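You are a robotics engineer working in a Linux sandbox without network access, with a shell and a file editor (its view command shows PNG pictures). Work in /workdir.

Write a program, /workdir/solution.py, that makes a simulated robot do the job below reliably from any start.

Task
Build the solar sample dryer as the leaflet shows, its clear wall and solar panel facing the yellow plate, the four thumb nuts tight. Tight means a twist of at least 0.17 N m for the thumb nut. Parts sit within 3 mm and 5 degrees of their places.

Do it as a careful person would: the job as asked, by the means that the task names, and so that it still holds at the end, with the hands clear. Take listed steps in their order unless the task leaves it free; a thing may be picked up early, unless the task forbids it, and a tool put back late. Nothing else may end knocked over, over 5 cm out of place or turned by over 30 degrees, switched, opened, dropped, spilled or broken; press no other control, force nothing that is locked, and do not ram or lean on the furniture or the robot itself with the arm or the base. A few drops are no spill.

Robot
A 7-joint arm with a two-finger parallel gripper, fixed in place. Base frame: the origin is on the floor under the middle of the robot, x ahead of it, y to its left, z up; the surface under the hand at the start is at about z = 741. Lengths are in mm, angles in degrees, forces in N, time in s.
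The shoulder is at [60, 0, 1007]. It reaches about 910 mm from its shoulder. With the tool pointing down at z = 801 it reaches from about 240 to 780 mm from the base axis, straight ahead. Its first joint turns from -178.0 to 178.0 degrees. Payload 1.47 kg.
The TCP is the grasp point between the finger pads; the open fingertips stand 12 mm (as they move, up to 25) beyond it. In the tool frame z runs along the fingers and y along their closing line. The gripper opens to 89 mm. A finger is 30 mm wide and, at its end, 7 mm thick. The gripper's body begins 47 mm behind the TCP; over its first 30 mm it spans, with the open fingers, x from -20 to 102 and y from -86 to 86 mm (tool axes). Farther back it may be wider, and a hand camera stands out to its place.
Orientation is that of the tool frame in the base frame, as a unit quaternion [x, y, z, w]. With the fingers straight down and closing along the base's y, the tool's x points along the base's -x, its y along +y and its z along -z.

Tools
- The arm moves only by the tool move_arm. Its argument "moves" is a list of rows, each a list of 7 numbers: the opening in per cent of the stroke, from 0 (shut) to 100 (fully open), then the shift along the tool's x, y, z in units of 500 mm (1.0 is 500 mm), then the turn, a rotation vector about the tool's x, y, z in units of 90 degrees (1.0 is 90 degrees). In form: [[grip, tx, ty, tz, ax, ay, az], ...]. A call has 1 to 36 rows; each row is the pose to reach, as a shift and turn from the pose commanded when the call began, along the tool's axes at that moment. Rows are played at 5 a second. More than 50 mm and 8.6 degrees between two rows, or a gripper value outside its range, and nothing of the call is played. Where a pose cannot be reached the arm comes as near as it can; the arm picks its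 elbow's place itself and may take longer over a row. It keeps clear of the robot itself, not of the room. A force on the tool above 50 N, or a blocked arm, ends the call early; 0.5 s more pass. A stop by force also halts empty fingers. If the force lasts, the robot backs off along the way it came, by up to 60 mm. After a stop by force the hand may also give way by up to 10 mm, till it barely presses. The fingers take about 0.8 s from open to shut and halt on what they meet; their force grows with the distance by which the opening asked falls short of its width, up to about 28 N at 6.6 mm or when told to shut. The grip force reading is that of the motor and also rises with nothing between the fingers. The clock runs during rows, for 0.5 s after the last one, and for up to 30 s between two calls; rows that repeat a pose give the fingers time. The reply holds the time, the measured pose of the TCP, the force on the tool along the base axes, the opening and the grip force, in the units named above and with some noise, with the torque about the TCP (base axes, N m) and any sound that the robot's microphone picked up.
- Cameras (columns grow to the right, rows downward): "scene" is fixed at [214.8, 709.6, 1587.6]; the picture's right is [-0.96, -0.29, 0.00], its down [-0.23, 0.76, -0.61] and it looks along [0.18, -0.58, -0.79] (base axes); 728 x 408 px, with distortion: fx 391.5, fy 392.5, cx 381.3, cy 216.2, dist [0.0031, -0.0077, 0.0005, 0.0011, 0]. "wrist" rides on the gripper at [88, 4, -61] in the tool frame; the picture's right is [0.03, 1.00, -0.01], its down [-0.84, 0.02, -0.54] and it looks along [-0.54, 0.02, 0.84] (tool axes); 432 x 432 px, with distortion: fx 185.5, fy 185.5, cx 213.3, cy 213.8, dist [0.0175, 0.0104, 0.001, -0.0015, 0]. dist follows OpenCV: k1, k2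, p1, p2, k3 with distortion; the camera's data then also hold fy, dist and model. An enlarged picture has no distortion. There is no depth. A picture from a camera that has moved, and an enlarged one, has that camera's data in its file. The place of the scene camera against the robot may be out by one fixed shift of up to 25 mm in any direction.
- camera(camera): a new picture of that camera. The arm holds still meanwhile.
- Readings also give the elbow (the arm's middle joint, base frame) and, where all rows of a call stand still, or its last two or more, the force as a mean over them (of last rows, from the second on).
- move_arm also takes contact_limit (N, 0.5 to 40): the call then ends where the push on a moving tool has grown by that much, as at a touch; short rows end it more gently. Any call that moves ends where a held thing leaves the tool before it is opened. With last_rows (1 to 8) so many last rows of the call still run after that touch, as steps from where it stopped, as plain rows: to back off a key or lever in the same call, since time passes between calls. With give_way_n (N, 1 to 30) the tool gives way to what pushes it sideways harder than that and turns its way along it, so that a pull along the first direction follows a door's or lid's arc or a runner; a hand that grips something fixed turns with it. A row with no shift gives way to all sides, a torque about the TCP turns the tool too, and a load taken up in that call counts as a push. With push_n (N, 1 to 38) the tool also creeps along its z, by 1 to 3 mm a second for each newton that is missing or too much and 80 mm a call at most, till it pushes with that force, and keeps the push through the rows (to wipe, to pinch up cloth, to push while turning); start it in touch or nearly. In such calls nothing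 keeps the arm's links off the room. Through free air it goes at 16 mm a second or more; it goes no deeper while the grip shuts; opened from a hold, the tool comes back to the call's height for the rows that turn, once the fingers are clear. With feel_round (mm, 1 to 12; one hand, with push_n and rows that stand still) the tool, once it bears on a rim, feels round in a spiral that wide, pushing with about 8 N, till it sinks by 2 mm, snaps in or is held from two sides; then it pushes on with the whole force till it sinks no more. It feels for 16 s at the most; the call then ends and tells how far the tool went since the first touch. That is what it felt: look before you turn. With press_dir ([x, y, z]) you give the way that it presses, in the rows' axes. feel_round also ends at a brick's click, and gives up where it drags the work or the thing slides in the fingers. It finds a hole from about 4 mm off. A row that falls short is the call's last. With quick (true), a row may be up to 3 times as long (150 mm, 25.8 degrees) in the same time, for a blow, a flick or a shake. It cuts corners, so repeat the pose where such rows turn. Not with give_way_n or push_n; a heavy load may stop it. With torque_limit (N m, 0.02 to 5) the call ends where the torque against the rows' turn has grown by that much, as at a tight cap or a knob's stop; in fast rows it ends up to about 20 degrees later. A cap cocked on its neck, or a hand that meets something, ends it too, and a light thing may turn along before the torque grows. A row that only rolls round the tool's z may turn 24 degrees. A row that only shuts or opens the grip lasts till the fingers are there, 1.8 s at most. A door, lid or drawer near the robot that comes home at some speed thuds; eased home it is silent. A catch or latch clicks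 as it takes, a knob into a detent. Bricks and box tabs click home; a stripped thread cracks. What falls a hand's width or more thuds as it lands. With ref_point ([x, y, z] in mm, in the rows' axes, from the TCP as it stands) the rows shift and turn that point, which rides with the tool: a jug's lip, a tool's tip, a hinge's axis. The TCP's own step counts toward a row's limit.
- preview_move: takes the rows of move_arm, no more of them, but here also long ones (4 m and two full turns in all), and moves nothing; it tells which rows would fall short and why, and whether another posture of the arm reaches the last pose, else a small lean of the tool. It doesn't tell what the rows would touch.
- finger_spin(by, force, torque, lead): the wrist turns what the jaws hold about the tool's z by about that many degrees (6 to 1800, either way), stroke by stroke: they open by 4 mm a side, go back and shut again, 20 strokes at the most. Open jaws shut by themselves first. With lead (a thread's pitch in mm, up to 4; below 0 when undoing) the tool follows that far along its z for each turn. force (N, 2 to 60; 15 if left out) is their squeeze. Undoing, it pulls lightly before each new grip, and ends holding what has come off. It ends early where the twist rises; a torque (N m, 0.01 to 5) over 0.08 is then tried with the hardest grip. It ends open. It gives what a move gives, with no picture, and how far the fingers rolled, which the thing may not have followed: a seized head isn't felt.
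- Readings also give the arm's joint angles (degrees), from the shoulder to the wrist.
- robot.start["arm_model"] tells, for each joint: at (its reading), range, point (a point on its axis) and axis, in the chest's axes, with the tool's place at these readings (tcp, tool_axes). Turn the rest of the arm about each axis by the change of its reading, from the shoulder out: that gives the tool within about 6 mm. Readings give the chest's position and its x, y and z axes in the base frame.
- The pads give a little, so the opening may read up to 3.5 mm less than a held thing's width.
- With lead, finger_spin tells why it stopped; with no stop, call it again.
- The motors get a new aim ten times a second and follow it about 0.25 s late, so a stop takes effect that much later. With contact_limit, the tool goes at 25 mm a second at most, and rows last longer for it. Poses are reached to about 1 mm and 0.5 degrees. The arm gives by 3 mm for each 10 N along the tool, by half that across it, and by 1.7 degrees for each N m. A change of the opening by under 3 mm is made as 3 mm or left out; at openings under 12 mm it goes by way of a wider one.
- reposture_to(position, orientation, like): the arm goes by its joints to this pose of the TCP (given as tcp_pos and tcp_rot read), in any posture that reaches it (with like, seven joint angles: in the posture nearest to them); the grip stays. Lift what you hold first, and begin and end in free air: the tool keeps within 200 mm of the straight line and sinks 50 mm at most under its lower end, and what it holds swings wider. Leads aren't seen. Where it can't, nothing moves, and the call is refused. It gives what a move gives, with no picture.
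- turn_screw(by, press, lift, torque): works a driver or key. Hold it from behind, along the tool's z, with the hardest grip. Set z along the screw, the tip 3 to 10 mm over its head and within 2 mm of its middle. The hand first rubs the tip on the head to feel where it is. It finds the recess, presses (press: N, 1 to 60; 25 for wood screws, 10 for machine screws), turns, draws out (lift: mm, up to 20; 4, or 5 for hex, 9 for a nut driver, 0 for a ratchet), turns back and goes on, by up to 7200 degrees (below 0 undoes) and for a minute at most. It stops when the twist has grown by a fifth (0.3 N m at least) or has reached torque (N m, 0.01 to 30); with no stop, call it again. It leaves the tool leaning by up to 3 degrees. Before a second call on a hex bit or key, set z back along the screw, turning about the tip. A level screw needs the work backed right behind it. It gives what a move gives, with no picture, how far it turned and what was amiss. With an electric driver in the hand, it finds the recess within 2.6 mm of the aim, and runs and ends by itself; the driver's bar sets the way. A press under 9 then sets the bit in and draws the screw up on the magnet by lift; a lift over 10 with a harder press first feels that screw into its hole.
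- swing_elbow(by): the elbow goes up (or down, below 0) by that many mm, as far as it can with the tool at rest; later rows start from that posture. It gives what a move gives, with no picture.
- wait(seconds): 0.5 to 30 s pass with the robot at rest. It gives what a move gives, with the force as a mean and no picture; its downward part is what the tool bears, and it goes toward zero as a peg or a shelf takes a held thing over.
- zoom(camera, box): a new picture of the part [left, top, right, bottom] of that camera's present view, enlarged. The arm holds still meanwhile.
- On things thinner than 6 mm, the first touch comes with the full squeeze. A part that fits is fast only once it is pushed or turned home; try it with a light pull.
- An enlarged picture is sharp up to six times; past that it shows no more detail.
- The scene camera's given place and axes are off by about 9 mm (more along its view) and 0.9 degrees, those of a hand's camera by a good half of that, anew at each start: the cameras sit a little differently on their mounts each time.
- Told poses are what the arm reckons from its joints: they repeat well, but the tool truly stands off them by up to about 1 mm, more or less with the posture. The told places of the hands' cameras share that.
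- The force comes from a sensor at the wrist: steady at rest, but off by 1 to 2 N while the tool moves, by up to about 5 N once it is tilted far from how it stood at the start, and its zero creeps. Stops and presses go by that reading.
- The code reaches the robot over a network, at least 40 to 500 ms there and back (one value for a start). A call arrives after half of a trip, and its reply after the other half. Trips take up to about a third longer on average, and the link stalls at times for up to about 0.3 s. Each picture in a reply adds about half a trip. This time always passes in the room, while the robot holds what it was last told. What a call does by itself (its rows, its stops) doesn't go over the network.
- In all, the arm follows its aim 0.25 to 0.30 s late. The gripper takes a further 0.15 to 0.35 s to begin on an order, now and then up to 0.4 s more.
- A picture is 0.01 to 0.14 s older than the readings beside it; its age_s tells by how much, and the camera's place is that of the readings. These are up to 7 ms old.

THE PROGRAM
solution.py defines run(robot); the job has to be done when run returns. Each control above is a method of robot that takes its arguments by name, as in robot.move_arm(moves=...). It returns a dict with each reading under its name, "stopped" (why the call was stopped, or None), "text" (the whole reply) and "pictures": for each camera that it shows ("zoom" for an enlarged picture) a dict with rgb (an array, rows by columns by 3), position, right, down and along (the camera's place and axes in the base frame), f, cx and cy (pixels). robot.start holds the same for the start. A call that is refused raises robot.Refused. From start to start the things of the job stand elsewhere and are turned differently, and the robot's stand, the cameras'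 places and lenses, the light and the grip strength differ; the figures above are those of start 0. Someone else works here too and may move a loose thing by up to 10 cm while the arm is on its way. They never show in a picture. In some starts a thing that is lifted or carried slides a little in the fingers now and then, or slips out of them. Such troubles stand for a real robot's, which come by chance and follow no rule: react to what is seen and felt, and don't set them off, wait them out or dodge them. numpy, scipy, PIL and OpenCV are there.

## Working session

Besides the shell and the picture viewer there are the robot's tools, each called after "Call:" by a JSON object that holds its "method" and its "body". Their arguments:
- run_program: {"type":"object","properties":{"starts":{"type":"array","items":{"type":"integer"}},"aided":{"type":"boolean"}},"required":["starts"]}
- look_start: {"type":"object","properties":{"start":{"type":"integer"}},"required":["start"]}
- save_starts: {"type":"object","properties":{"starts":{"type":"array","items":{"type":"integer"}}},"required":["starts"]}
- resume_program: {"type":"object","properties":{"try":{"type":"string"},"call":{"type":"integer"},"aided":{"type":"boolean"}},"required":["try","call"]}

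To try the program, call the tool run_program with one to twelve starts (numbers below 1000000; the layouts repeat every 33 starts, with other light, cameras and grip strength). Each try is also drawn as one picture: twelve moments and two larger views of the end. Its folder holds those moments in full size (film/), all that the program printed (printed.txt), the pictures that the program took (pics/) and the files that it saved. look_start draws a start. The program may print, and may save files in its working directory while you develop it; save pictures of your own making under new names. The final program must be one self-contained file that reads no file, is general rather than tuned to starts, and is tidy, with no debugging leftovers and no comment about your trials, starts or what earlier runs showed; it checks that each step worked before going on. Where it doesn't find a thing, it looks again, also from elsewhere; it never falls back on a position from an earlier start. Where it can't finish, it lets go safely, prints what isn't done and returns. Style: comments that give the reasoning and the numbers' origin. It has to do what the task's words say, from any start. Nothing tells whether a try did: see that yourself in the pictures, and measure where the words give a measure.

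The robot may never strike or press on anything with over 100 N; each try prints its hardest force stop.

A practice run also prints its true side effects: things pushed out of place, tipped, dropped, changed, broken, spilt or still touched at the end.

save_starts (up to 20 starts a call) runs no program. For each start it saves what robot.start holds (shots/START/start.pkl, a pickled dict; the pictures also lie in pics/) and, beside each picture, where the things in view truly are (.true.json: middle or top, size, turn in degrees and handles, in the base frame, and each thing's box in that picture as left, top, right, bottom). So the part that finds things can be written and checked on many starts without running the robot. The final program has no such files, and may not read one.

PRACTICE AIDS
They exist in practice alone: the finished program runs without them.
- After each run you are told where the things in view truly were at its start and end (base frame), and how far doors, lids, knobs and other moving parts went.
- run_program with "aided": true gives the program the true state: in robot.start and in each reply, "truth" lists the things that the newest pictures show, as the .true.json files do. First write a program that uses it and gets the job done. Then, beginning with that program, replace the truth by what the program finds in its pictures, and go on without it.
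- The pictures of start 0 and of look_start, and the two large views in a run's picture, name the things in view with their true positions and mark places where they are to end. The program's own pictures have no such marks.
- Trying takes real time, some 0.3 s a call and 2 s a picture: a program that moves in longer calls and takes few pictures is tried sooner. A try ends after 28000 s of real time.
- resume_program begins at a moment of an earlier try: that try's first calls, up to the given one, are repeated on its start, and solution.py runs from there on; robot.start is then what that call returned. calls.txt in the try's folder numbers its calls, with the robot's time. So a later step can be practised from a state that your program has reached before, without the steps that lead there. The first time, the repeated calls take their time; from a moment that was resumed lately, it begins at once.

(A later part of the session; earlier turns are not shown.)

```bash
cd /workdir && ls && wc -l src/*
```

```text
data
dev
pics
runs
shots
solution.py
src
start0
tools
v
   120 src/a_base.py
   168 src/b_shape.py
   183 src/c_models.py
   261 src/d_view.py
   152 src/e_arm.py
   153 src/f_world.py
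   302 src/g_find.py
   306 src/h_plan.py
   223 src/i_look.py
   407 src/j_job.py
  2275 total
```

```bash
cd /workdir && cat src/e_arm.py
```

```text
# ---------------------------------------------------------------------------------------------
# Moving the arm and taking pictures
# ---------------------------------------------------------------------------------------------

ROW_UNITS = np.array([500, 500, 500, 90, 90, 90])


def straight(start, goal, step=40.0):
    """Poses along a straight line, a row apart, without the start."""
    six = to_twist(inv(start) @ goal)
    count = int(max(np.linalg.norm(six[:3]) / step, np.linalg.norm(six[3:]) / 7.5)) + 1
    return [start @ from_twist(six * k / count) for k in range(1, count + 1)]


def round_robot(start, goal):
    """Poses along a way that sweeps round the robot, a row apart, without the start."""
    a, b = to_polar(start), to_polar(goal)
    probes = [from_polar(a + (b - a) * k / 8) for k in range(9)]
    count = int(8 * np.max(np.array([gap(p, q) for p, q in zip(probes, probes[1:])]) / [42, 7])) + 1
    return [from_polar(a + (b - a) * k / count) for k in range(1, count + 1)]


def eased(pose, height):
    """The pose lifted to that height, and drawn in or out as far as the arm's reach demands."""
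    if height <= pose[2, 3]:
        return pose
    outward = unit((pose[:3, 3] - SHOULDER) * [1, 1, 0])
    shifts = np.outer(sorted(ticks(240, 3), key=abs), outward) + (height - pose[2, 3]) * UP
    poses = from_twists(shifts, 0 * shifts) @ pose
    return poses[(strain(poses) < max(1.0, strain(pose) + 0.02)).argmax()]


def withdrawn(pose, distance):
    """A tool pose moved upward in the plane of its pads, so that they slide along a part."""
    closing = pose[:3, 1]
    return shift(*distance * unit(UP - closing * closing[2])) @ pose


def sidestep(pose, distance):
    """A tool pose moved along its closing line, to the side where the arm reaches more easily."""
    easy = at_bearing(bearing_of(pose[:3, 3])[0], 520, pose[2, 3])
    return shift(*distance * np.sign(dot(pose[:3, 1], easy - pose[:3, 3])) * unit(pose[:3, 1] * [1, 1, 0])) @ pose


def circling(radius):
    """Points once round a circle, and its middle."""
    return [(radius * np.cos(a), radius * np.sin(a)) for a in np.radians(range(0, 361, 45))] + [(0, 0)]


class Arm:
    """Rows count from the commanded pose, which no reading gives, so it is tracked as `aim`."""

    def __init__(self, robot):
        self.robot = robot
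        self.note(robot.start)
        self.aim, self.opening = self.pose, STROKE

    def note(self, reply):
        self.reply = reply
        self.pose = shift(*reply["tcp_pos"])
        self.pose[:3, :3] = Rotation.from_quat(reply["tcp_rot"]).as_matrix()
        self.joints, self.elbow = np.array(reply["joint angles"]), np.array(reply["elbow"])
        self.force = np.array(reply.get("mean force") or reply["contact_force"])
        self.torque, self.width = np.array(reply["ft_torque"]), reply["gripper_width"]
        return reply

    def short_of(self, goal):
        distance, angle = gap(goal, self.pose)
        return distance > 8 or angle > 3

    def play(self, poses, **options):
        """Plays poses as rows, and tells whether the hand got to the last one."""
        if "quick" not in options:
            poses = [p for a, b in zip([self.aim] + poses, poses) for p in straight(a, b, 48)]
        for first in range(0, len(poses), 20):  # keeps a call's turn well under half a turn
            part = poses[first:first + 20]
            rows = [[100 * self.opening / STROKE, *to_twist(inv(self.aim) @ p) / ROW_UNITS] for p in part]
            reply = self.note(self.robot.move_arm(moves=np.array(rows).tolist(), **options))
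            if not reply["stopped"] and self.short_of(part[-1]):  # the arm may still be catching up
                self.note(self.robot.wait(seconds=1))
            if reply["stopped"] or self.short_of(part[-1]):
                if "as much as was asked" not in (reply["stopped"] or ""): log("stopped", reply["stopped"], np.round(gap(part[-1], self.pose), 1), self.force, "" if reply["stopped"] else reply["text"])  #DBG
                # The command is left as far along the rows as the hand got.
                way = [p for a, b in zip([self.aim] + part, part) if gap(a, self.pose)[0] < 60
                       for p in [a] + straight(a, b, 0.3)]
                self.aim = min(way, key=lambda p: sum(gap(p, self.pose)), default=self.pose)
                if sum(gap(self.aim, self.pose)) > 3:
                    self.aim = self.pose
                return False
            self.aim = part[-1]
        return True

    def line(self, goal, step=40.0, **options):
        return self.play(straight(self.aim, goal, step), **options)

    def rest(self, rows=2):
        self.play([self.aim] * rows)

    def set_opening(self, opening):
        self.opening = float(np.clip(opening, 0, STROKE))
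        self.rest(3)

    def reposture(self, goal):
        """Goes to the pose with the elbow up, the posture that posture() reckons with."""
        self.note(self.robot.reposture_to(
            position=goal[:3, 3].tolist(), like=posture(goal)[0].tolist(),
            orientation=Rotation.from_matrix(goal[:3, :3]).as_quat().tolist()))
        self.aim = goal if gap(goal, self.pose)[0] < 2 else self.pose

    def link_boxes(self):
        """Generous boxes round the links, to tell what they hide from the scene camera."""
        flange = apply(self.pose, [0, 0, -WRIST_BEHIND])
        boxes = []
        for a, b in ((SHOULDER - 300 * UP, SHOULDER), (SHOULDER, self.elbow), (self.elbow, flange)):
            frame = shift(*a) @ turn(*unit(np.cross(UP, b - a)) * angle_between(UP, b - a))
            boxes.append(box(130, 130, (-60, np.linalg.norm(b - a) + 50), frame))
        return boxes


class Cameras:
    def __init__(self, robot, arm):
        self.robot, self.arm = robot, arm
        self.lenses = robot.start["pictures"]
        self.mounts = [inv(arm.pose) @ camera_pose(self.lenses["wrist"])]
        self.mount = self.mounts[0]
        self.correction = {"wrist": np.eye(4), "scene": np.eye(4)}

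    def hand(self, opening):
        return hand_boxes(opening, self.mount @ self.correction["wrist"])

    def view(self, camera, points, margin=0.0):
        """An enlarged picture that holds the points, and `margin` mm round them, as far as it can."""
        lens, arm = self.lenses[camera], self.arm
        pose = arm.pose @ self.mount if camera == "wrist" else camera_pose(lens)
        local = apply(inv(pose @ self.correction[camera]), np.atleast_2d(points))
        depth, size = np.maximum(local[:, 2:], 20), np.array(lens["rgb"].shape[1::-1])
        low = np.clip([lens["cx"], lens["cy"]] + lens["f"] * ((local[:, :2] - margin) / depth).min(0), 0, size)
        high = np.clip([lens["cx"], lens["cy"]] + lens["f"] * ((local[:, :2] + margin) / depth).max(0), 0, size)
        half = size / 2 * np.clip(((high - low) / size).max(), 1 / 6, 0.99)  # sharp up to six times
        middle = np.clip((low + high) / 2, half + 0.1, size - half - 0.1)
        reply = self.robot.zoom(camera=camera, box=np.r_[middle - half, middle + half].tolist())
        note_truth(reply)  #DBG
        picture, tool = reply["pictures"]["zoom"], arm.pose
        if camera == "wrist":
            # The camera's pose is told with more digits than the tool's; rounding averages out.
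            self.mounts.append(inv(arm.pose) @ camera_pose(picture))
            first = self.mounts[0]
            self.mount = first @ from_twist(np.mean([to_twist(inv(first) @ m) for m in self.mounts[:40]], 0))
            tool = arm.pose = camera_pose(picture) @ inv(self.mount)
        robot = placed(tool, self.hand(arm.width)) + (arm.link_boxes() if camera == "scene" else [])
        # The scene camera sees the hand's true place, which is up to a millimetre off the told one.
        return View(picture, self.correction[camera], robot, 0.15 if camera == "wrist" else 0.7)
```

```bash
cd /workdir && cat src/j_job.py
```

```text
# The leaflet's steps: the part, its seat on the base, and the heights over the seat of the rims
# that it has to pass. A nut first comes to rest where the thread begins.
THREAD = 5.8
STEPS = [*[("post", shift(x, y, POCKET_FLOOR), [ROD_TOP - POCKET_FLOOR, DECK - POCKET_FLOOR]) for x, y in RODS],
         ("black wall", shift(0, 65, DECK), [EAVES - DECK]),
         *[("louvred wall", shift(x, 0, DECK) @ turn(z=90), [EAVES - DECK]) for x in (-85, 85)],
         *[("screen", shift(z=z), [EAVES - z]) for z in (DECK, DECK + SCREEN_HEIGHT)],
         ("clear wall", shift(0, -65, DECK), [EAVES - DECK]),
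         ("roof", shift(z=EAVES), [ROD_TOP - EAVES]),
         *[("nut", shift(x, y, ROOF_TOP + THREAD), [ROD_TOP - ROOF_TOP - THREAD]) for x, y in RODS],
         ("fan", shift(z=ROOF_TOP), [14]),
         ("mast", shift(0, MAST_Y, ROOF_TOP), [20]),
         ("panel", shift(0, MAST_Y, ROOF_TOP + MAST_LENGTH - PANEL_BORE), [PANEL_BORE])]
# The rods have play in the roof, and the mast in its socket, so their tips are measured on their
# own: the shape, and its height over the seat of the part that goes onto it.
PINS = {"nut": ("rod", ROD_TOP - ROOF_TOP - THREAD), "panel": ("mast", PANEL_BORE - MAST_LENGTH)}
TIGHT = 0.28  # N m: the 0.17 asked for, with a margin for the sensor's drift


class Job(Scout):
    def __init__(self, robot):
        super().__init__(robot)
        self.planner = None
        self.carry, self.origin = None, None  # of the held part
        self.suspect = None  # a place where things may no longer be as they were seen
        self.to_do = list(STEPS)

    # ----- taking hold -----

    def look_closely(self, thing, tool):
        """Measures a thing from two places on the way down to its grasp."""
        views = []
        for aside, height in ((45, 110), (0, 25)):
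            self.hover(sidestep(thing.pose @ tool, aside), height)
            views.append(self.cameras.view("wrist", thing.skin, 18))
            before = thing.pose
            self.world.refit(thing, views, 10, 8)
            matches = [self.world.agreement(thing, [view]).match for view in views]
            log("look", thing.name, to_twist(inv(before) @ thing.pose).round(1), np.array(matches))  #DBG
            if matches[-1] < max(Finder.FOUND, 0.5 * matches[0]):
                show("gone " + thing.name, views, [thing])  #DBG
                self.finder.doubt(thing, before)
                raise Trouble(f"the {thing.name} is not where it was seen", thing.middle)
        show("pick " + thing.name, views[-1:], [thing])  #DBG
        if self.world.correct_to_twin(thing, views):
            raise Trouble(f"the {thing.name} lies the other way round")

    def reach_round(self, *way):
        """Brings the open fingers down round a part. Near the end they may touch the floor."""
        for poses in (way, way[len(way) // 2:]):  # a jerk of the arm can feel like a touch
            untouched = self.move(list(poses), contact_limit=6)
            if gap(way[-1], self.arm.pose)[0] < (4 if untouched else 2.5):
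                return
            log("met", to_twist(inv(way[-1]) @ self.arm.pose), self.arm.force, self.arm.reply["stopped"])  #DBG
        raise Trouble("the fingers met something", way[-1][:3, 3])

    def edge_in(self, thing, grip, play):
        """The way round a part that is nearly as wide as the fingers open: one finger goes down
        beside it first and pushes it into line, and then the other one swings down."""
        ways = []
        for side in (-1, 1):
            tip = [0, side * STROKE / 2, fingertip(STROKE)]
            ways.append([grip @ shift(0, side * (y - play / 2), z) @ about(tip, turn(x=side * tilt))
                         for y, z, tilt in ((3, -15, 7), (3, -1, 7), (-1.5, -1, 7), (-2.5, -1, 0), (-2.5, 0, 0))])
        return min(ways, key=lambda way: strain(way[1])**4 + min(
            9, self.planner.crowding(way[1], STROKE, self.world.besides(thing))))

    def pick(self, thing, carry):
        arm, play = self.arm, carry.openings[0] - carry.width
        arm.opening = carry.openings[0]
        self.look_closely(thing, carry.tool)
        grip = thing.pose @ carry.tool
        self.reach_round(*[withdrawn(grip, 25), grip] if play > 5 else self.edge_in(thing, grip, play))
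        arm.set_opening(0)
        arm.rest()
        log("width", arm.width, carry.width, arm.force)  #DBG
        if not max(carry.width - 4.5, 0.5) < arm.width < carry.width + 1.5:  # the pads give by up to 3.5 mm
            arm.set_opening(carry.openings[0])
            raise Trouble(f"the fingers did not shut squarely on the {thing.name}", thing.middle)
        # The pads centre and align the part; along them it stays where it was.
        x, _, z = (inv(arm.pose) @ grip)[:3, 3]
        self.held, self.hold, self.held_width = thing, shift(x, 0, z) @ inv(carry.tool), arm.width
        self.carry, self.origin = carry, Place(None, thing.pose, [20])
        if 0.02 < abs(grip[2, 1]) < 0.15:  # leaning in its slot, a part would jam as it is drawn out
            foot = thing.skin[thing.skin[:, 2] < thing.skin[:, 2].min() + 16].mean(0)
            self.move([about(foot, turn_onto(grip[:3, 1], grip[:3, 1] * [1, 1, 0])) @ arm.aim])
        self.draw_out(raised(arm.aim, 25))

    def draw_out(self, clear):
        """Lifts the held part gently to that tool pose. If it sticks even when wiggled, it is let go."""
        for size in (0.8, 1.5, 2.5, None):
            if self.move([clear], contact_limit=9):
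                return
            log("caught", self.arm.force, self.arm.torque)  #DBG
            if size:
                self.move([shift(x, y, 1) @ self.arm.aim for x, y in circling(size)])
        part = self.held
        self.release()
        raise Trouble(f"the {part.name} is caught", part.middle)

    def release(self):
        self.part_with()
        self.arm.set_opening(self.carry.openings[1])
        self.arm.rest()
        self.arm.line(withdrawn(self.arm.aim, 25), 9)

    # ----- putting down -----

    def views_of(self, part, host):
        """Pictures of a part and its host's neighbourhood, on which the host is fitted anew."""
        points = part.skin
        if host:
            near = np.linalg.norm(host.skin[:, :2] - part.middle[:2], axis=1) < part.shape.radius + 40
            points = np.r_[points, host.skin[near]]
        views = [self.cameras.view(camera, points, 10) for camera in self.eyes]
        if part is self.held:
            part.pose = self.arm.pose @ self.hold
        if host:
            before = host.pose  #DBG
            seen = self.world.refit(host, views, 4, 2)
            log("host", to_twist(inv(before) @ host.pose)[[0, 1, 2, 5]].round(1), np.array(seen[:2]))  #DBG
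            if seen.match < Finder.EXPECTED:
                show("host gone", views, [part, host])  #DBG
                raise Trouble(f"the {host.name} is not where it was", host.middle)
        return views

    def sight(self, place):
        """Measures how the part lies in the fingers, where it may have slid, and where its host is."""
        part, world, arm = self.held, self.world, self.arm
        part.pose = arm.pose @ self.hold
        views = self.views_of(part, world.named(place.host)[0] if place.host else None)
        self.move([arm.aim])  # a fresh reading of the grip
        pads = part.pose @ inv(self.hold) @ shift(z=fingertip(arm.width) - 10)
        others, slides = world.round_about(part), ticks(18, 1.5)
        poses = variations(part.pose, pads, slides, [0], slides, [0], ticks(14, np.degrees(1.6 / part.shape.radius)), [0])
        fits = []
        for start in (part.pose, best_of(part.shape, views, poses, part.pose, others, 1.5)):
            x, _ = fit_edges(part.shape, views, lambda x, _: pads @ from_twist(x) @ inv(pads) @ start,
                             (1, 0.3, 1, 0.3, 1.5, 0.3), others)
            pose = pads @ from_twist(x) @ inv(pads) @ start
            fits.append((agreement(part.shape, pose, views, others).match, pose))
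        match, pose = fits[int(fits[1][0] > fits[0][0] + 0.03)]
        log("hold", to_twist(inv(pads) @ pose @ inv(part.pose) @ pads).round(1), fits[0][0], fits[1][0])  #DBG
        self.hold, part.pose = self.hold @ inv(part.pose) @ pose, pose
        show("over " + part.name, views, [part] + world.named(place.host))  #DBG
        if match < Finder.EXPECTED:
            raise Trouble(f"the {part.name} lies askew in the fingers", part.middle)
        return views

    def pin_offset(self, seat, views):
        """How far the tip that the held part goes onto stands off its due place, in the base's axes."""
        if seat.host != "base" or self.held.name not in PINS:
            return np.zeros(2)
        (name, height), base = PINS[self.held.name], self.world.dryer
        pin, foot = self.world.shapes[name], shift(*seat.pose[:3, 3] + height * self.world.scale * UP)
        x, share = fit_edges(pin, views, lambda x, _: base.pose @ foot @ from_twist(x),
                             (0.7, 0.7, 0.1, 1.5, 1.5, 1.5), self.held.boxes, (2, 1.2, 0.8, 0.5))
        tip = pin.skin[:, 2].max() * UP
        log("pin", x, share); show("pin", views, [Thing(name, pin, base.pose @ foot @ from_twist(x))])  #DBG
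        return apply(from_twist(x), tip)[:2] * (share > 0.2)

    def over(self, place, height):
        """The tool pose that holds the part so high over a place."""
        return raised(self.planner.where(place), height) @ inv(self.hold)

    def height_over(self, place):
        return (self.arm.pose @ self.hold - self.planner.where(place))[2] @ np.r_[self.held.shape.middle, 1]

    def descend(self, place):
        """Lowers the part until it touches. A stop takes 0.25 s, in which a fast hand would push
        the part through the fingers, so near the rims it goes by rows of 1.2 mm."""
        height, poses = self.height_over(place), []
        while height > -3:
            height -= max(1.2, min([30] + [height - rim - 3 for rim in [*place.rims, 0] if height > rim - 3]))
            poses.append(self.over(place, height))
        self.move(poses, contact_limit=3.5)
        log("down", to_twist(inv(self.planner.where(place)) @ self.arm.pose @ self.hold).round(1), self.arm.force)  #DBG

    def rub(self, place, size):
        """Presses lightly and circles. A post's foot is moved by tilting it, as its rod guides its top."""
        pressed = self.over(place, self.height_over(place) - 1.2)
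        tilting = self.held.name == "post" and self.height_over(place) < 20
        self.move([(about(pressed[:3, 3], turn(0.8 * x, 0.8 * y)) if tilting else shift(x, y)) @ pressed
                   for x, y in circling(size)])

    def put(self, place):
        """Sets the held part down at a place and lets go."""
        # Let go on the tip of its pin, or beside it, a part would fall off.
        delicate = self.held.name in PINS and place.host
        for count, retry in enumerate(((0, 0), (0, 0), (1.2, 0), (-1.2, 0), (0, 1.2), (0, -1.2))):
            self.travel(self.over(place, place.rims[0] + 25))
            aimed = place._replace(pose=shift(*self.pin_offset(place, self.sight(place)) + retry) @ place.pose)
            self.move(straight(self.arm.aim, self.over(aimed, place.rims[0] + 12), 8))
            for size in (0.9, 1.2, 1.6, None):
                self.descend(aimed)
                height = self.height_over(place)
                if (size == 1.2 and 2.5 < height < 14) or (delicate and height < 2.5):
                    self.sight(place)  # it may have slid in the fingers
                if delicate and self.height_over(place) < -2.8:
                    break  # nothing bears it
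                # A nut stands only 3 mm higher on the rod's tip; a rub settles a doubtful case.
                if self.height_over(place) < (1.2 if delicate and size == 0.9 else 2.3 if place.host else 8):
                    self.move([raised(self.arm.aim, 0.5)])
                    return self.release()
                if size:
                    self.rub(aimed, size)
            if count and self.height_over(place) < min(place.rims[0] - 8, 10):
                return self.release()  # deep in its guides, it may be the hand that touches
            self.draw_out(self.over(aimed, max(place.rims[0], self.height_over(place)) + 5))
        raise Trouble(f"the {self.held.name} does not go in", self.held.middle)

    def put_back(self):
        """Empties the hand: where the part came from, or else on whatever lies below it."""
        try:
            if self.held:
                self.put(self.origin)
        except Trouble:
            if self.held:
                self.arm.line(raised(self.arm.aim, self.world.bench - self.arm.aim[2, 3]), contact_limit=4)
                self.release()

    def sits(self, part, seat):
        pose = self.planner.where(seat)
        if part.name == "nut":  # anywhere along the thread
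            pose = raised(pose, np.clip(part.pose[2, 3] - pose[2, 3], -THREAD, 1))
        distance, angle = part.off(pose)
        log("sits", part.name, to_twist(inv(pose) @ part.pose).round(1), distance, angle)  #DBG
        return distance < 2.7 and angle < (10 if part.name == "nut" else 4)

    def look_at_placed(self, part):
        # Seen edge-on, a wall doesn't show its height.
        self.hover(sidestep(self.arm.aim, 70 * part.name.endswith("wall")), 20)
        views = self.views_of(part, self.world.dryer)
        seen = self.world.refit(part, views)
        self.align_scene_camera(*views)
        log("placed", np.array(seen)); show("sits " + part.name, views, [part, self.world.dryer])  #DBG
        if seen.match < Finder.EXPECTED:
            raise Trouble(f"the {part.name} does not show where it was let go", part.middle)

    # ----- the nuts -----

    def grip_nut(self, pose):
        """Brings the open fingers round a nut on its rod, as upright as the arm can reach.
        Returns how far the tool leans."""
        world, bearing = self.world, bearing_of(pose[:3, 3])[0]
        options = [(lean, Grasp(turn(z=bearing), 24.4 * world.scale, 3.5, lean))
                   for lean in sorted(range(-20, 31, 5), key=abs)]
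        lean, grasp = next((option for option in options if effort(shift(*pose[:3, 3]) @ option[1].tool, 10) < 0.8),
                           options[-1])
        self.arm.opening = grasp.width + 15
        self.hover(shift(*pose[:3, 3]) @ grasp.tool, 20)
        self.reach_round(shift(*pose[:3, 3]) @ grasp.tool)
        return lean

    def run_down_leaning(self, axis):
        """finger_spin turns about the tool's axis. A leaning tool has to swing about the rod's."""
        arm, middle, opening = self.arm, self.arm.aim, self.arm.opening
        angles = [a for a in range(60, -61, -10) if strain(about(axis, turn(z=a)) @ middle) < 1]
        for _ in range(3000 // max(angles[0] - angles[-1], 30)):
            stroke = [about(axis, shift(z=(a - angles[0]) / 360) @ turn(z=a)) @ middle for a in angles]  # pitch 1 mm
            arm.play(stroke[::-1])
            arm.set_opening(0)
            free = arm.play(stroke, quick=True, torque_limit=0.12)
            arm.set_opening(opening)
            if not free:
                break
            middle = raised(middle, (angles[-1] - angles[0]) / 360)
        arm.play([middle])

    def tighten(self, pose):
        """Turns the nut at that pose until the wrist feels the twist that is asked for."""
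        arm = self.arm
        if abs(self.grip_nut(pose)) > 0:
            self.run_down_leaning(pose[:3, 3])
        for _ in range(5):  # a call ends after about three of the six turns
            reply = arm.note(self.robot.finger_spin(by=1800, force=15, torque=TIGHT, lead=1))
            log("spin", reply["stopped"], reply.get("fingers rolled"), arm.torque, [l for l in reply["text"].splitlines() if "sound" in l or "heard" in l])  #DBG
            if reply["stopped"]:
                break
        arm.aim = arm.pose
        arm.set_opening(arm.opening)
        arm.line(withdrawn(arm.aim, 20), 9)
        if "rose to the torque" not in (reply["stopped"] or ""):
            raise Trouble("a nut did not come tight", pose[:3, 3])

    def screw_down(self, nut, seat):
        """Tightens a nut that rests on its rod, and returns its final seat."""
        self.tighten(raised(self.planner.where(seat), nut.pose[2, 3] - self.planner.where(seat)[2, 3]))
        seat = seat._replace(pose=raised(seat.pose, -THREAD * self.world.scale))
        nut.pose = self.planner.where(seat)
        self.look_at_placed(nut)
        log("nut down", np.array(nut.off(self.planner.where(seat))))  #DBG
        if nut.off(self.planner.where(seat))[0] > 2.7:
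            raise Trouble("a nut is tight but not down on the roof", nut.middle)
        return seat

    # ----- the whole job -----

    def fit_part(self, name, seat):
        """Does the next thing that a part needs, and tells whether it is now built in."""
        world, goal = self.world, self.planner.where(seat)
        parts = sorted(world.named(name), key=lambda part: (  # a fallen one may lie in the others' way
            abs(part.pose[2, 2]) > 0.98 and part.skin[:, 2].min() < world.bench + 8,
            np.linalg.norm(part.middle - goal[:3, 3])))
        part = parts[0]
        if part.off(goal)[0] > 10 or not self.sits(part, seat):
            part, move = next(((p, m) for p in parts if (m := self.planner.next_move(p, seat))), (part, None))
            if move is None:
                self.finder.doubt(part, part.pose)
                raise Trouble(f"the {name} can't be got at", part.middle)
            self.planner.tried.append(move.path[0] if isinstance(move, Shove) else part.pose @ move.tool)
            if isinstance(move, Shove):
                self.shove(move)
                return False
            self.pick(part, move)
            self.put(move.place)
            if move.place.host != "base":
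                return False
            self.look_at_placed(part)
            if not self.sits(part, seat):
                raise Trouble(f"the {name} does not sit right", part.middle)
        world.join(part, (self.screw_down(part, seat) if name == "nut" else seat).pose)
        return True

    def make_room(self):
        """Sets aside a part that lies too near the base, and tells whether no more do."""
        order = [name for name, _, _ in STEPS]
        for part in self.world.named("screen", "nut", "fan", "mast", "panel"):
            earlier = self.world.named(*order[:order.index(part.name)])
            if len(self.planner.tried) < 6 and (move := self.planner.move_aside(part, earlier)):
                self.planner.tried.append(part.pose @ move.tool)
                self.pick(part, move)
                self.put(move.place)
                return False
        return True

    def shove(self, shove):
        part = shove.thing
        path = inv(part.pose) @ shove.path  # it rides with the part, so that a close look corrects it
        self.arm.opening = STROKE
        self.look_closely(part, path[0])
        self.arm.set_opening(0)
        self.hover(part.pose @ path[0], 10)
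        self.reach_round(part.pose @ path[0])
        self.move(list(part.pose @ path), contact_limit=10)
        log("shoved", part.name, self.arm.force, self.arm.reply["stopped"])  #DBG
        self.move([shift(*shove.poses[-1][:3, :3] @ (6 * shove.back)) @ self.arm.aim], contact_limit=10)
        self.world.things.remove(part)
        self.move(straight(self.arm.aim, eased(self.arm.aim, self.arm.aim[2, 3] + 100), 20))
        self.suspect = apply(shove.poses[-1], part.shape.middle)

    def persist(self, action, *needed):
        """Repeats an action until it is done, taking stock after each trouble."""
        last = "it took too many moves"
        for _ in range(20):
            checkpoint(self)  #DBG
            try:
                if self.suspect is not None and self.planner:
                    point, self.suspect = self.suspect, None
                    self.look_round(point)
                self.search(needed)
                self.raise_elbow()
                if action() is not False:
                    return
            except (Trouble, self.robot.Refused) as trouble:
                troubled(trouble)  #DBG
                last, self.suspect = str(trouble), getattr(trouble, "where", None)
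                self.retries += 1
                self.put_back()
                self.arm.line(eased(self.arm.aim, self.world.bench + 200), 20)
        raise Hopeless(last)

    def build(self):
        world = self.world
        self.persist(self.calibrate_hand_camera)
        self.persist(self.survey)
        self.planner = Planner(world, self.cameras)
        self.persist(self.calibrate_scene_camera, "base")
        self.persist(self.make_room, "base")
        self.follow_leaflet()

    def follow_leaflet(self):
        world = self.world
        while self.to_do:
            name, pose, rims = self.to_do[0]
            log("STEP", name)  #DBG
            seat = Place("base", scaled(pose, world.scale), [rim * world.scale for rim in rims])
            self.persist(lambda: self.fit_part(name, seat), name, "base")
            if name == "nut" and not world.wanted["nut"]:
                for x, y in RODS:  # tightening one nut may have eased another
                    self.persist(lambda: self.tighten(world.dryer.pose @ scaled(shift(x, y, ROOF_TOP), world.scale)), "base")
            self.to_do.pop(0)
            self.planner.tried.clear()
        self.hover(self.arm.aim, 80)


def run(robot):
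    robot = Recorder(robot)  #DBG
    job = Job(robot)
    resume(job)  #DBG
    try:
        job.build()
        print("The dryer is built and its four nuts are tight.")
    except (Hopeless, Trouble, robot.Refused) as reason:
        left = ", ".join(name for name, _, _ in job.to_do) or "clearing the hand"
        print(f"Stopped, as {reason}. Not done: {left}.")
    print(" " * 3000)  #DBG
```

```bash
cd /workdir && cat src/i_look.py
```

```text
# ---------------------------------------------------------------------------------------------
# Getting about and looking round
# ---------------------------------------------------------------------------------------------

class Scout:
    def __init__(self, robot):
        self.robot = robot
        self.arm = Arm(robot)
        self.cameras = Cameras(robot, self.arm)
        self.world = World()
        self.finder = Finder(self.world)
        self.eyes = ["wrist"]  # the cameras that are calibrated
        self.held, self.hold, self.held_width = None, None, 0.0  # hold: the part's pose on the tool
        self.retries = 0  # each one moves the viewpoints, so that a second look shows something new
        _S["job"] = self; note_truth(robot.start)  #DBG

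    def move(self, poses, **options):
        """Plays poses like Arm.play, and raises Trouble if the held part has gone."""
        arrived = self.arm.play(poses, **options)
        if self.held and ("left the tool" in (self.arm.reply["stopped"] or "")
                          or self.arm.width < 0.4 * self.held_width):
            part = self.part_with()
            self.world.things.remove(part)
            raise Trouble(f"the {part.name} slipped out", part.middle)
        return arrived

    def part_with(self):
        part, self.held = self.held, None
        part.pose = self.arm.pose @ self.hold
        self.finder.let_go = Thing(part.name, part.shape, inv(self.world.dryer.pose) @ part.pose)
        return part

    def rooms(self, poses):
        """The room round the hand, and what it holds, at each of these poses."""
        boxes = self.cameras.hand(max(self.arm.width, self.arm.opening))
        body = Body(boxes + (placed(self.hold, self.held.shape.boxes) if self.held else []))
        return (self.world.room(body, pose, self.world.besides(self.held)) for pose in poses)

    def travel(self, goal):
        """Rises as far as needed, sweeps round the robot and comes down on the goal."""
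        start = self.arm.aim
        for height in min(start[2, 3], goal[2, 3]) + np.arange(0, 400, 25):
            up, down = ([end] + [eased(end, h) for h in np.arange(height, end[2, 3], -35)[::-1]]
                        for end in (start, goal))
            way = round_robot(up[-1], down[-1])
            if all(room > 20 for room in self.rooms(up[-1:] + way)):
                break
        sabotage(self, up[1:] + way + down[::-1] + [goal])  #DBG
        if not self.move(up[1:] + way + down[::-1] + [goal]):
            raise Trouble("the arm did not get where it was sent", self.arm.pose[:3, 3])
        if max(np.divide(gap(goal, self.arm.pose), (3, 1))) > 1: log("travel off", np.array(gap(goal, self.arm.pose)), self.arm.joints, posture(goal)[0])  #DBG

    def hover(self, pose, least):
        """Travels to the lowest free place that lies at least so far over a pose."""
        poses = [eased(raised(withdrawn(pose, 25), -25), pose[2, 3] + h) for h in range(least, 300, 12)]
        self.travel(next((p for p, room in zip(poses, self.rooms(poses)) if room > 12), poses[-1]))

    def place_camera(self, point, yaw, lean):
        """The tool pose that puts the hand's camera at that point."""
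        pose = pointing_down([0, 0, 0], yaw, lean)
        return shift(*point - apply(pose, self.cameras.mount[:3, 3])) @ pose

    def vantage(self, eye, target):
        """An easy tool pose with the camera at `eye`, in which the hand hides little round the target."""
        ring, hand = target + 90 * CORNERS * [1, 1, 0.3], self.cameras.hand(STROKE)

        def cost(pose):
            seen = apply(inv(pose @ self.cameras.mount), ring)
            lost = (np.abs(seen[:, :2]).max(1) > seen[:, 2]) | hidden(ring, eye, placed(pose, hand))
            return (lost.mean() + strain(pose)**4 + angle_between(seen.mean(0), UP) / 200
                    + np.abs(posture(pose)[0][[4, 6]]) @ [1 / 150, 1 / 400])

        return min((self.place_camera(eye, bearing_of(eye)[0] + roll, lean)
                    for roll in ticks(90, 30) for lean in range(0, 50, 8)), key=cost)

    def raise_elbow(self, aloft=False):
        """The arm picks its elbow's place itself. Once that has wandered, reach can't be foretold."""
        if abs(self.arm.joints[2]) > 25 or abs(self.arm.joints[4]) > 125:
            log("reposture", self.arm.joints)  #DBG
            bearing = to_polar(self.arm.aim)[0]
            high = self.place_camera(at_bearing(bearing, 500, self.world.bench + 420), bearing, 23)
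            if self.world.things and not aloft:
                with suppress(Trouble):  # with its elbow astray, the arm may fall a little short
                    self.travel(high)
            self.arm.reposture(high)

    def sweep(self, bearings, distance, height, lean, margin):
        """Pictures of the bench from an arc round the robot."""
        views = []
        for bearing in np.add(bearings, wrap(9 * self.retries, 24)):
            self.raise_elbow(aloft=bool(views))
            self.travel(self.place_camera(at_bearing(bearing, distance, self.world.bench + height), bearing, lean))
            views.append(self.cameras.view("wrist", at_bearing(bearing, distance, self.world.bench), margin))
            views[-1].doubt = 0.5  # the arm's own error changes along the arc
        return views

    def survey(self, fallen=False):
        """Takes stock of all that lies within reach."""
        self.arm.opening = STROKE
        views = (self.sweep(np.linspace(105, -75, 10), 430, 410, 12, 240)
                 + self.sweep(np.linspace(-75, 105, 15), 680, 450, 30, 255))
        keep("survey", self, views)  #DBG
        self.finder.take_stock(views, fallen)

    def look_round(self, point):
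        """Takes stock within 190 mm of a place, from its four sides and from above."""
        self.arm.opening = STROKE
        target, (bearing, distance), views = np.r_[point[:2], self.world.bench + 40], bearing_of(point), []
        places = [(-85, -70, 0), (-85, 70, 0), (0, 0, 0), (85, 70, 0), (85, -70, 0)]
        for aside, out, _ in apply(turn(z=wrap(19 * self.retries, 50)), places):
            eye = at_bearing(bearing + np.degrees(aside / max(distance, 300)), np.clip(distance, 310, 650) + out,
                             self.world.bench + 365)
            self.raise_elbow()
            self.hover(raised(self.vantage(eye, target), -30), 30)
            views.append(self.cameras.view("wrist", target, 175))
            views[-1].doubt = 0.3
        views += [self.cameras.view(camera, target, 150) for camera in self.eyes[1:]]
        keep("round", self, views)  #DBG
        self.finder.take_stock(views, fallen=True)
        show("round", views[2::3], self.world.things)  #DBG

    def search(self, names):
        """Looks in ever more places until nothing of those names is missing."""
        sides = [lambda x=x, y=y: self.world.named("base") and self.look_round(apply(self.world.dryer.pose, [x, y, 0]))
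                 for x, y in ((170, 0), (0, 150), (-170, 0), (0, -150))]  # the dryer hides what lies beside it
        looks = [lambda: self.survey(fallen=True), *sides]
        while missing := [name for name in names if name in self.world.missing()]:
            if not looks:
                raise Hopeless(f"the {missing[0]} was not found")
            self.retries += 1
            looks.pop(0)()

    def calibrate_hand_camera(self):
        """Finds the base, and from several sides of it the camera's true seat on the hand, the
        kit's scale and the bench's height."""
        world = self.world
        views = self.sweep(range(90, -61, -30), 500, 440, 23, 330)
        spotted = [(*self.finder.spot_base(view), view) for view in views]
        base, _, view = max(spotted, key=lambda entry: entry[1])
        if base is None:
            raise Trouble("the base was not found")
        ray = base.pose[:3, 3] - view.eye
        rough = shift(*view.eye + ray * (ROUGH_BENCH - view.eye[2]) / ray[2]) @ turn(z=heading(base.pose[:3, 0]))
        views, sightings = [], []
        for side, lean, out, height in ((0, 25, 0, 360), (-80, 20, 0, 350), (-130, 0, 90, 320), (0, 0, 70, 320),
                                        (0, 20, -90, 350), (80, 20, 0, 350), (130, 0, 90, 320), (30, 25, 0, 450)):
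            yaw = bearing_of(rough[:3, 3])[0] + side
            self.travel(self.place_camera(rough[:3, 3] + apply(turn(z=yaw), [out, 0, height]), yaw, lean))
            views.append(self.cameras.view("wrist", apply(rough, base.shape.skin), 25))
            views[-1].doubt = 0.3
            sightings.append(self.finder.spot_base(views[-1])[0])
        pairs = [(view, seen.pose) for view, seen in zip(views, sightings) if seen and max(gap(rough, seen.pose)) < 60]
        if len(pairs) < 4:
            raise Trouble("the base was not seen from enough sides")

        def place(x, view):
            """x: the camera's error (six numbers), the base's shift and turn, and its growth."""
            return (view.pose @ inv(from_twist(x[:6])) @ inv(view.pose)
                    @ rough @ shift(*x[6:9]) @ turn(z=x[9]) @ np.diag([1 + x[10]] * 3 + [1]))

        def misses(x):
            corners = CORNERS * [85, 65, 20] + 40 * UP
            return np.r_[np.ravel([view.project(apply(place(x, view), corners)) - view.project(apply(pose, corners))
                                   for view, pose in pairs]), x / spread]

        spread = np.array([6, 6, 9, 0.6, 0.6, 0.6, 15, 15, 10, 5, 0.04])
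        first = least_squares(misses, np.zeros(11), loss="soft_l1", x_scale=spread).x
        x, share = fit_edges(base.shape, views, lambda x, view: place(first + x, view), spread, [], (2.5, 1.5, 1, 0.6, 0.4))
        x += first
        log("cal", x, share, len(pairs), [round(s[1]) for s in spotted])  #DBG
        if share < 0.3:
            raise Trouble("the pictures of the base do not agree")
        pose = rough @ shift(*x[6:9]) @ turn(z=x[9])
        self.cameras.correction["wrist"] = from_twist(x[:6])
        world.set_sizes(world.scale * (1 + x[10]), pose[2, 3])
        world.things, world.rear = [Thing("base", world.shapes["base"], pose)], pose[:3, 1]

    def calibrate_scene_camera(self):
        """Corrects the scene camera's pose until it sees things where the hand's camera does."""
        world, cameras = self.world, self.cameras
        base, marks = world.dryer, world.named("rack", "roof", "screen", "holder", "post")
        everything = base.shape
        for thing in marks:
            everything = everything.joined(thing.shape, inv(base.pose) @ thing.pose)
        others = [b for thing in world.besides(base) if thing not in marks for b in thing.boxes]

        def correct(shape, views, start, spread, hiding):
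            frame = shift(*start[:3, 3] - views[0].eye) @ views[0].pose
            for view in views:
                view.doubt = 0.01 if view is views[0] else 0.7
            x, share = fit_edges(shape, views, lambda x, _: frame @ from_twist(x) @ inv(frame) @ start, spread,
                                 hiding, (4, 3, 2, 1.5, 1, 0.6))
            seen = frame @ from_twist(x) @ inv(frame) @ start
            cameras.correction["scene"] = (cameras.correction["scene"] @ inv(views[0].pose)
                                           @ base.pose @ inv(seen) @ views[0].pose)
            log("scene", x, share)  #DBG
            return share > 0.25

        bearing = bearing_of(base.middle)[0]
        away = np.sign(wrap(bearing - bearing_of(cameras.lenses["scene"]["position"])[0]))
        for aside in (60, -60, 100):  # places for the arm, to be out of the picture
            cameras.correction["scene"] = np.eye(4)
            self.travel(from_polar([np.clip(bearing + away * aside, -90, 115), 440, world.bench + 340, 0, 0, 0]))
            view = cameras.view("scene", base.skin, 55)
            poses = variations(base.pose, view.pose, ticks(60, 2), ticks(60, 2), ticks(25, 25), [0], [0], [0])
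            start = best_of(base.shape, [view], poses, base.pose, world.round_about(base), 2)
            if correct(base.shape, [view], start, (5, 5, 15, 1, 1, 1), world.round_about(base)):
                views = [cameras.view("scene", thing.skin, 20) for thing in [base] + world.named("rack", "roof", "screen")]
                if correct(everything, views, base.pose, (1, 1, 5, 0.4, 0.4, 0.2), others):
                    self.eyes.append("scene")
                    return

    def align_scene_camera(self, wrist, scene=None):
        """Keeps the scene camera in step with the hand's one, whose sight a held part may block.
        Half of each difference is taken, which averages over the arm's postures."""
        world, dryer = self.world, self.world.dryer
        if scene and world.agreement(dryer, [wrist]).sureness > Finder.FOUND:
            scene.doubt = 0.01
            x, share = fit_edges(dryer.shape, [scene], lambda x, _: shift(*x) @ dryer.pose, (1, 1, 1),
                                 world.round_about(dryer), (2.5, 1.5, 1, 0.6))
            log("align", x, share)  #DBG
            if share > 0.3:
                self.cameras.correction["scene"] @= inv(scene.pose) @ shift(*-x / 2) @ scene.pose
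```

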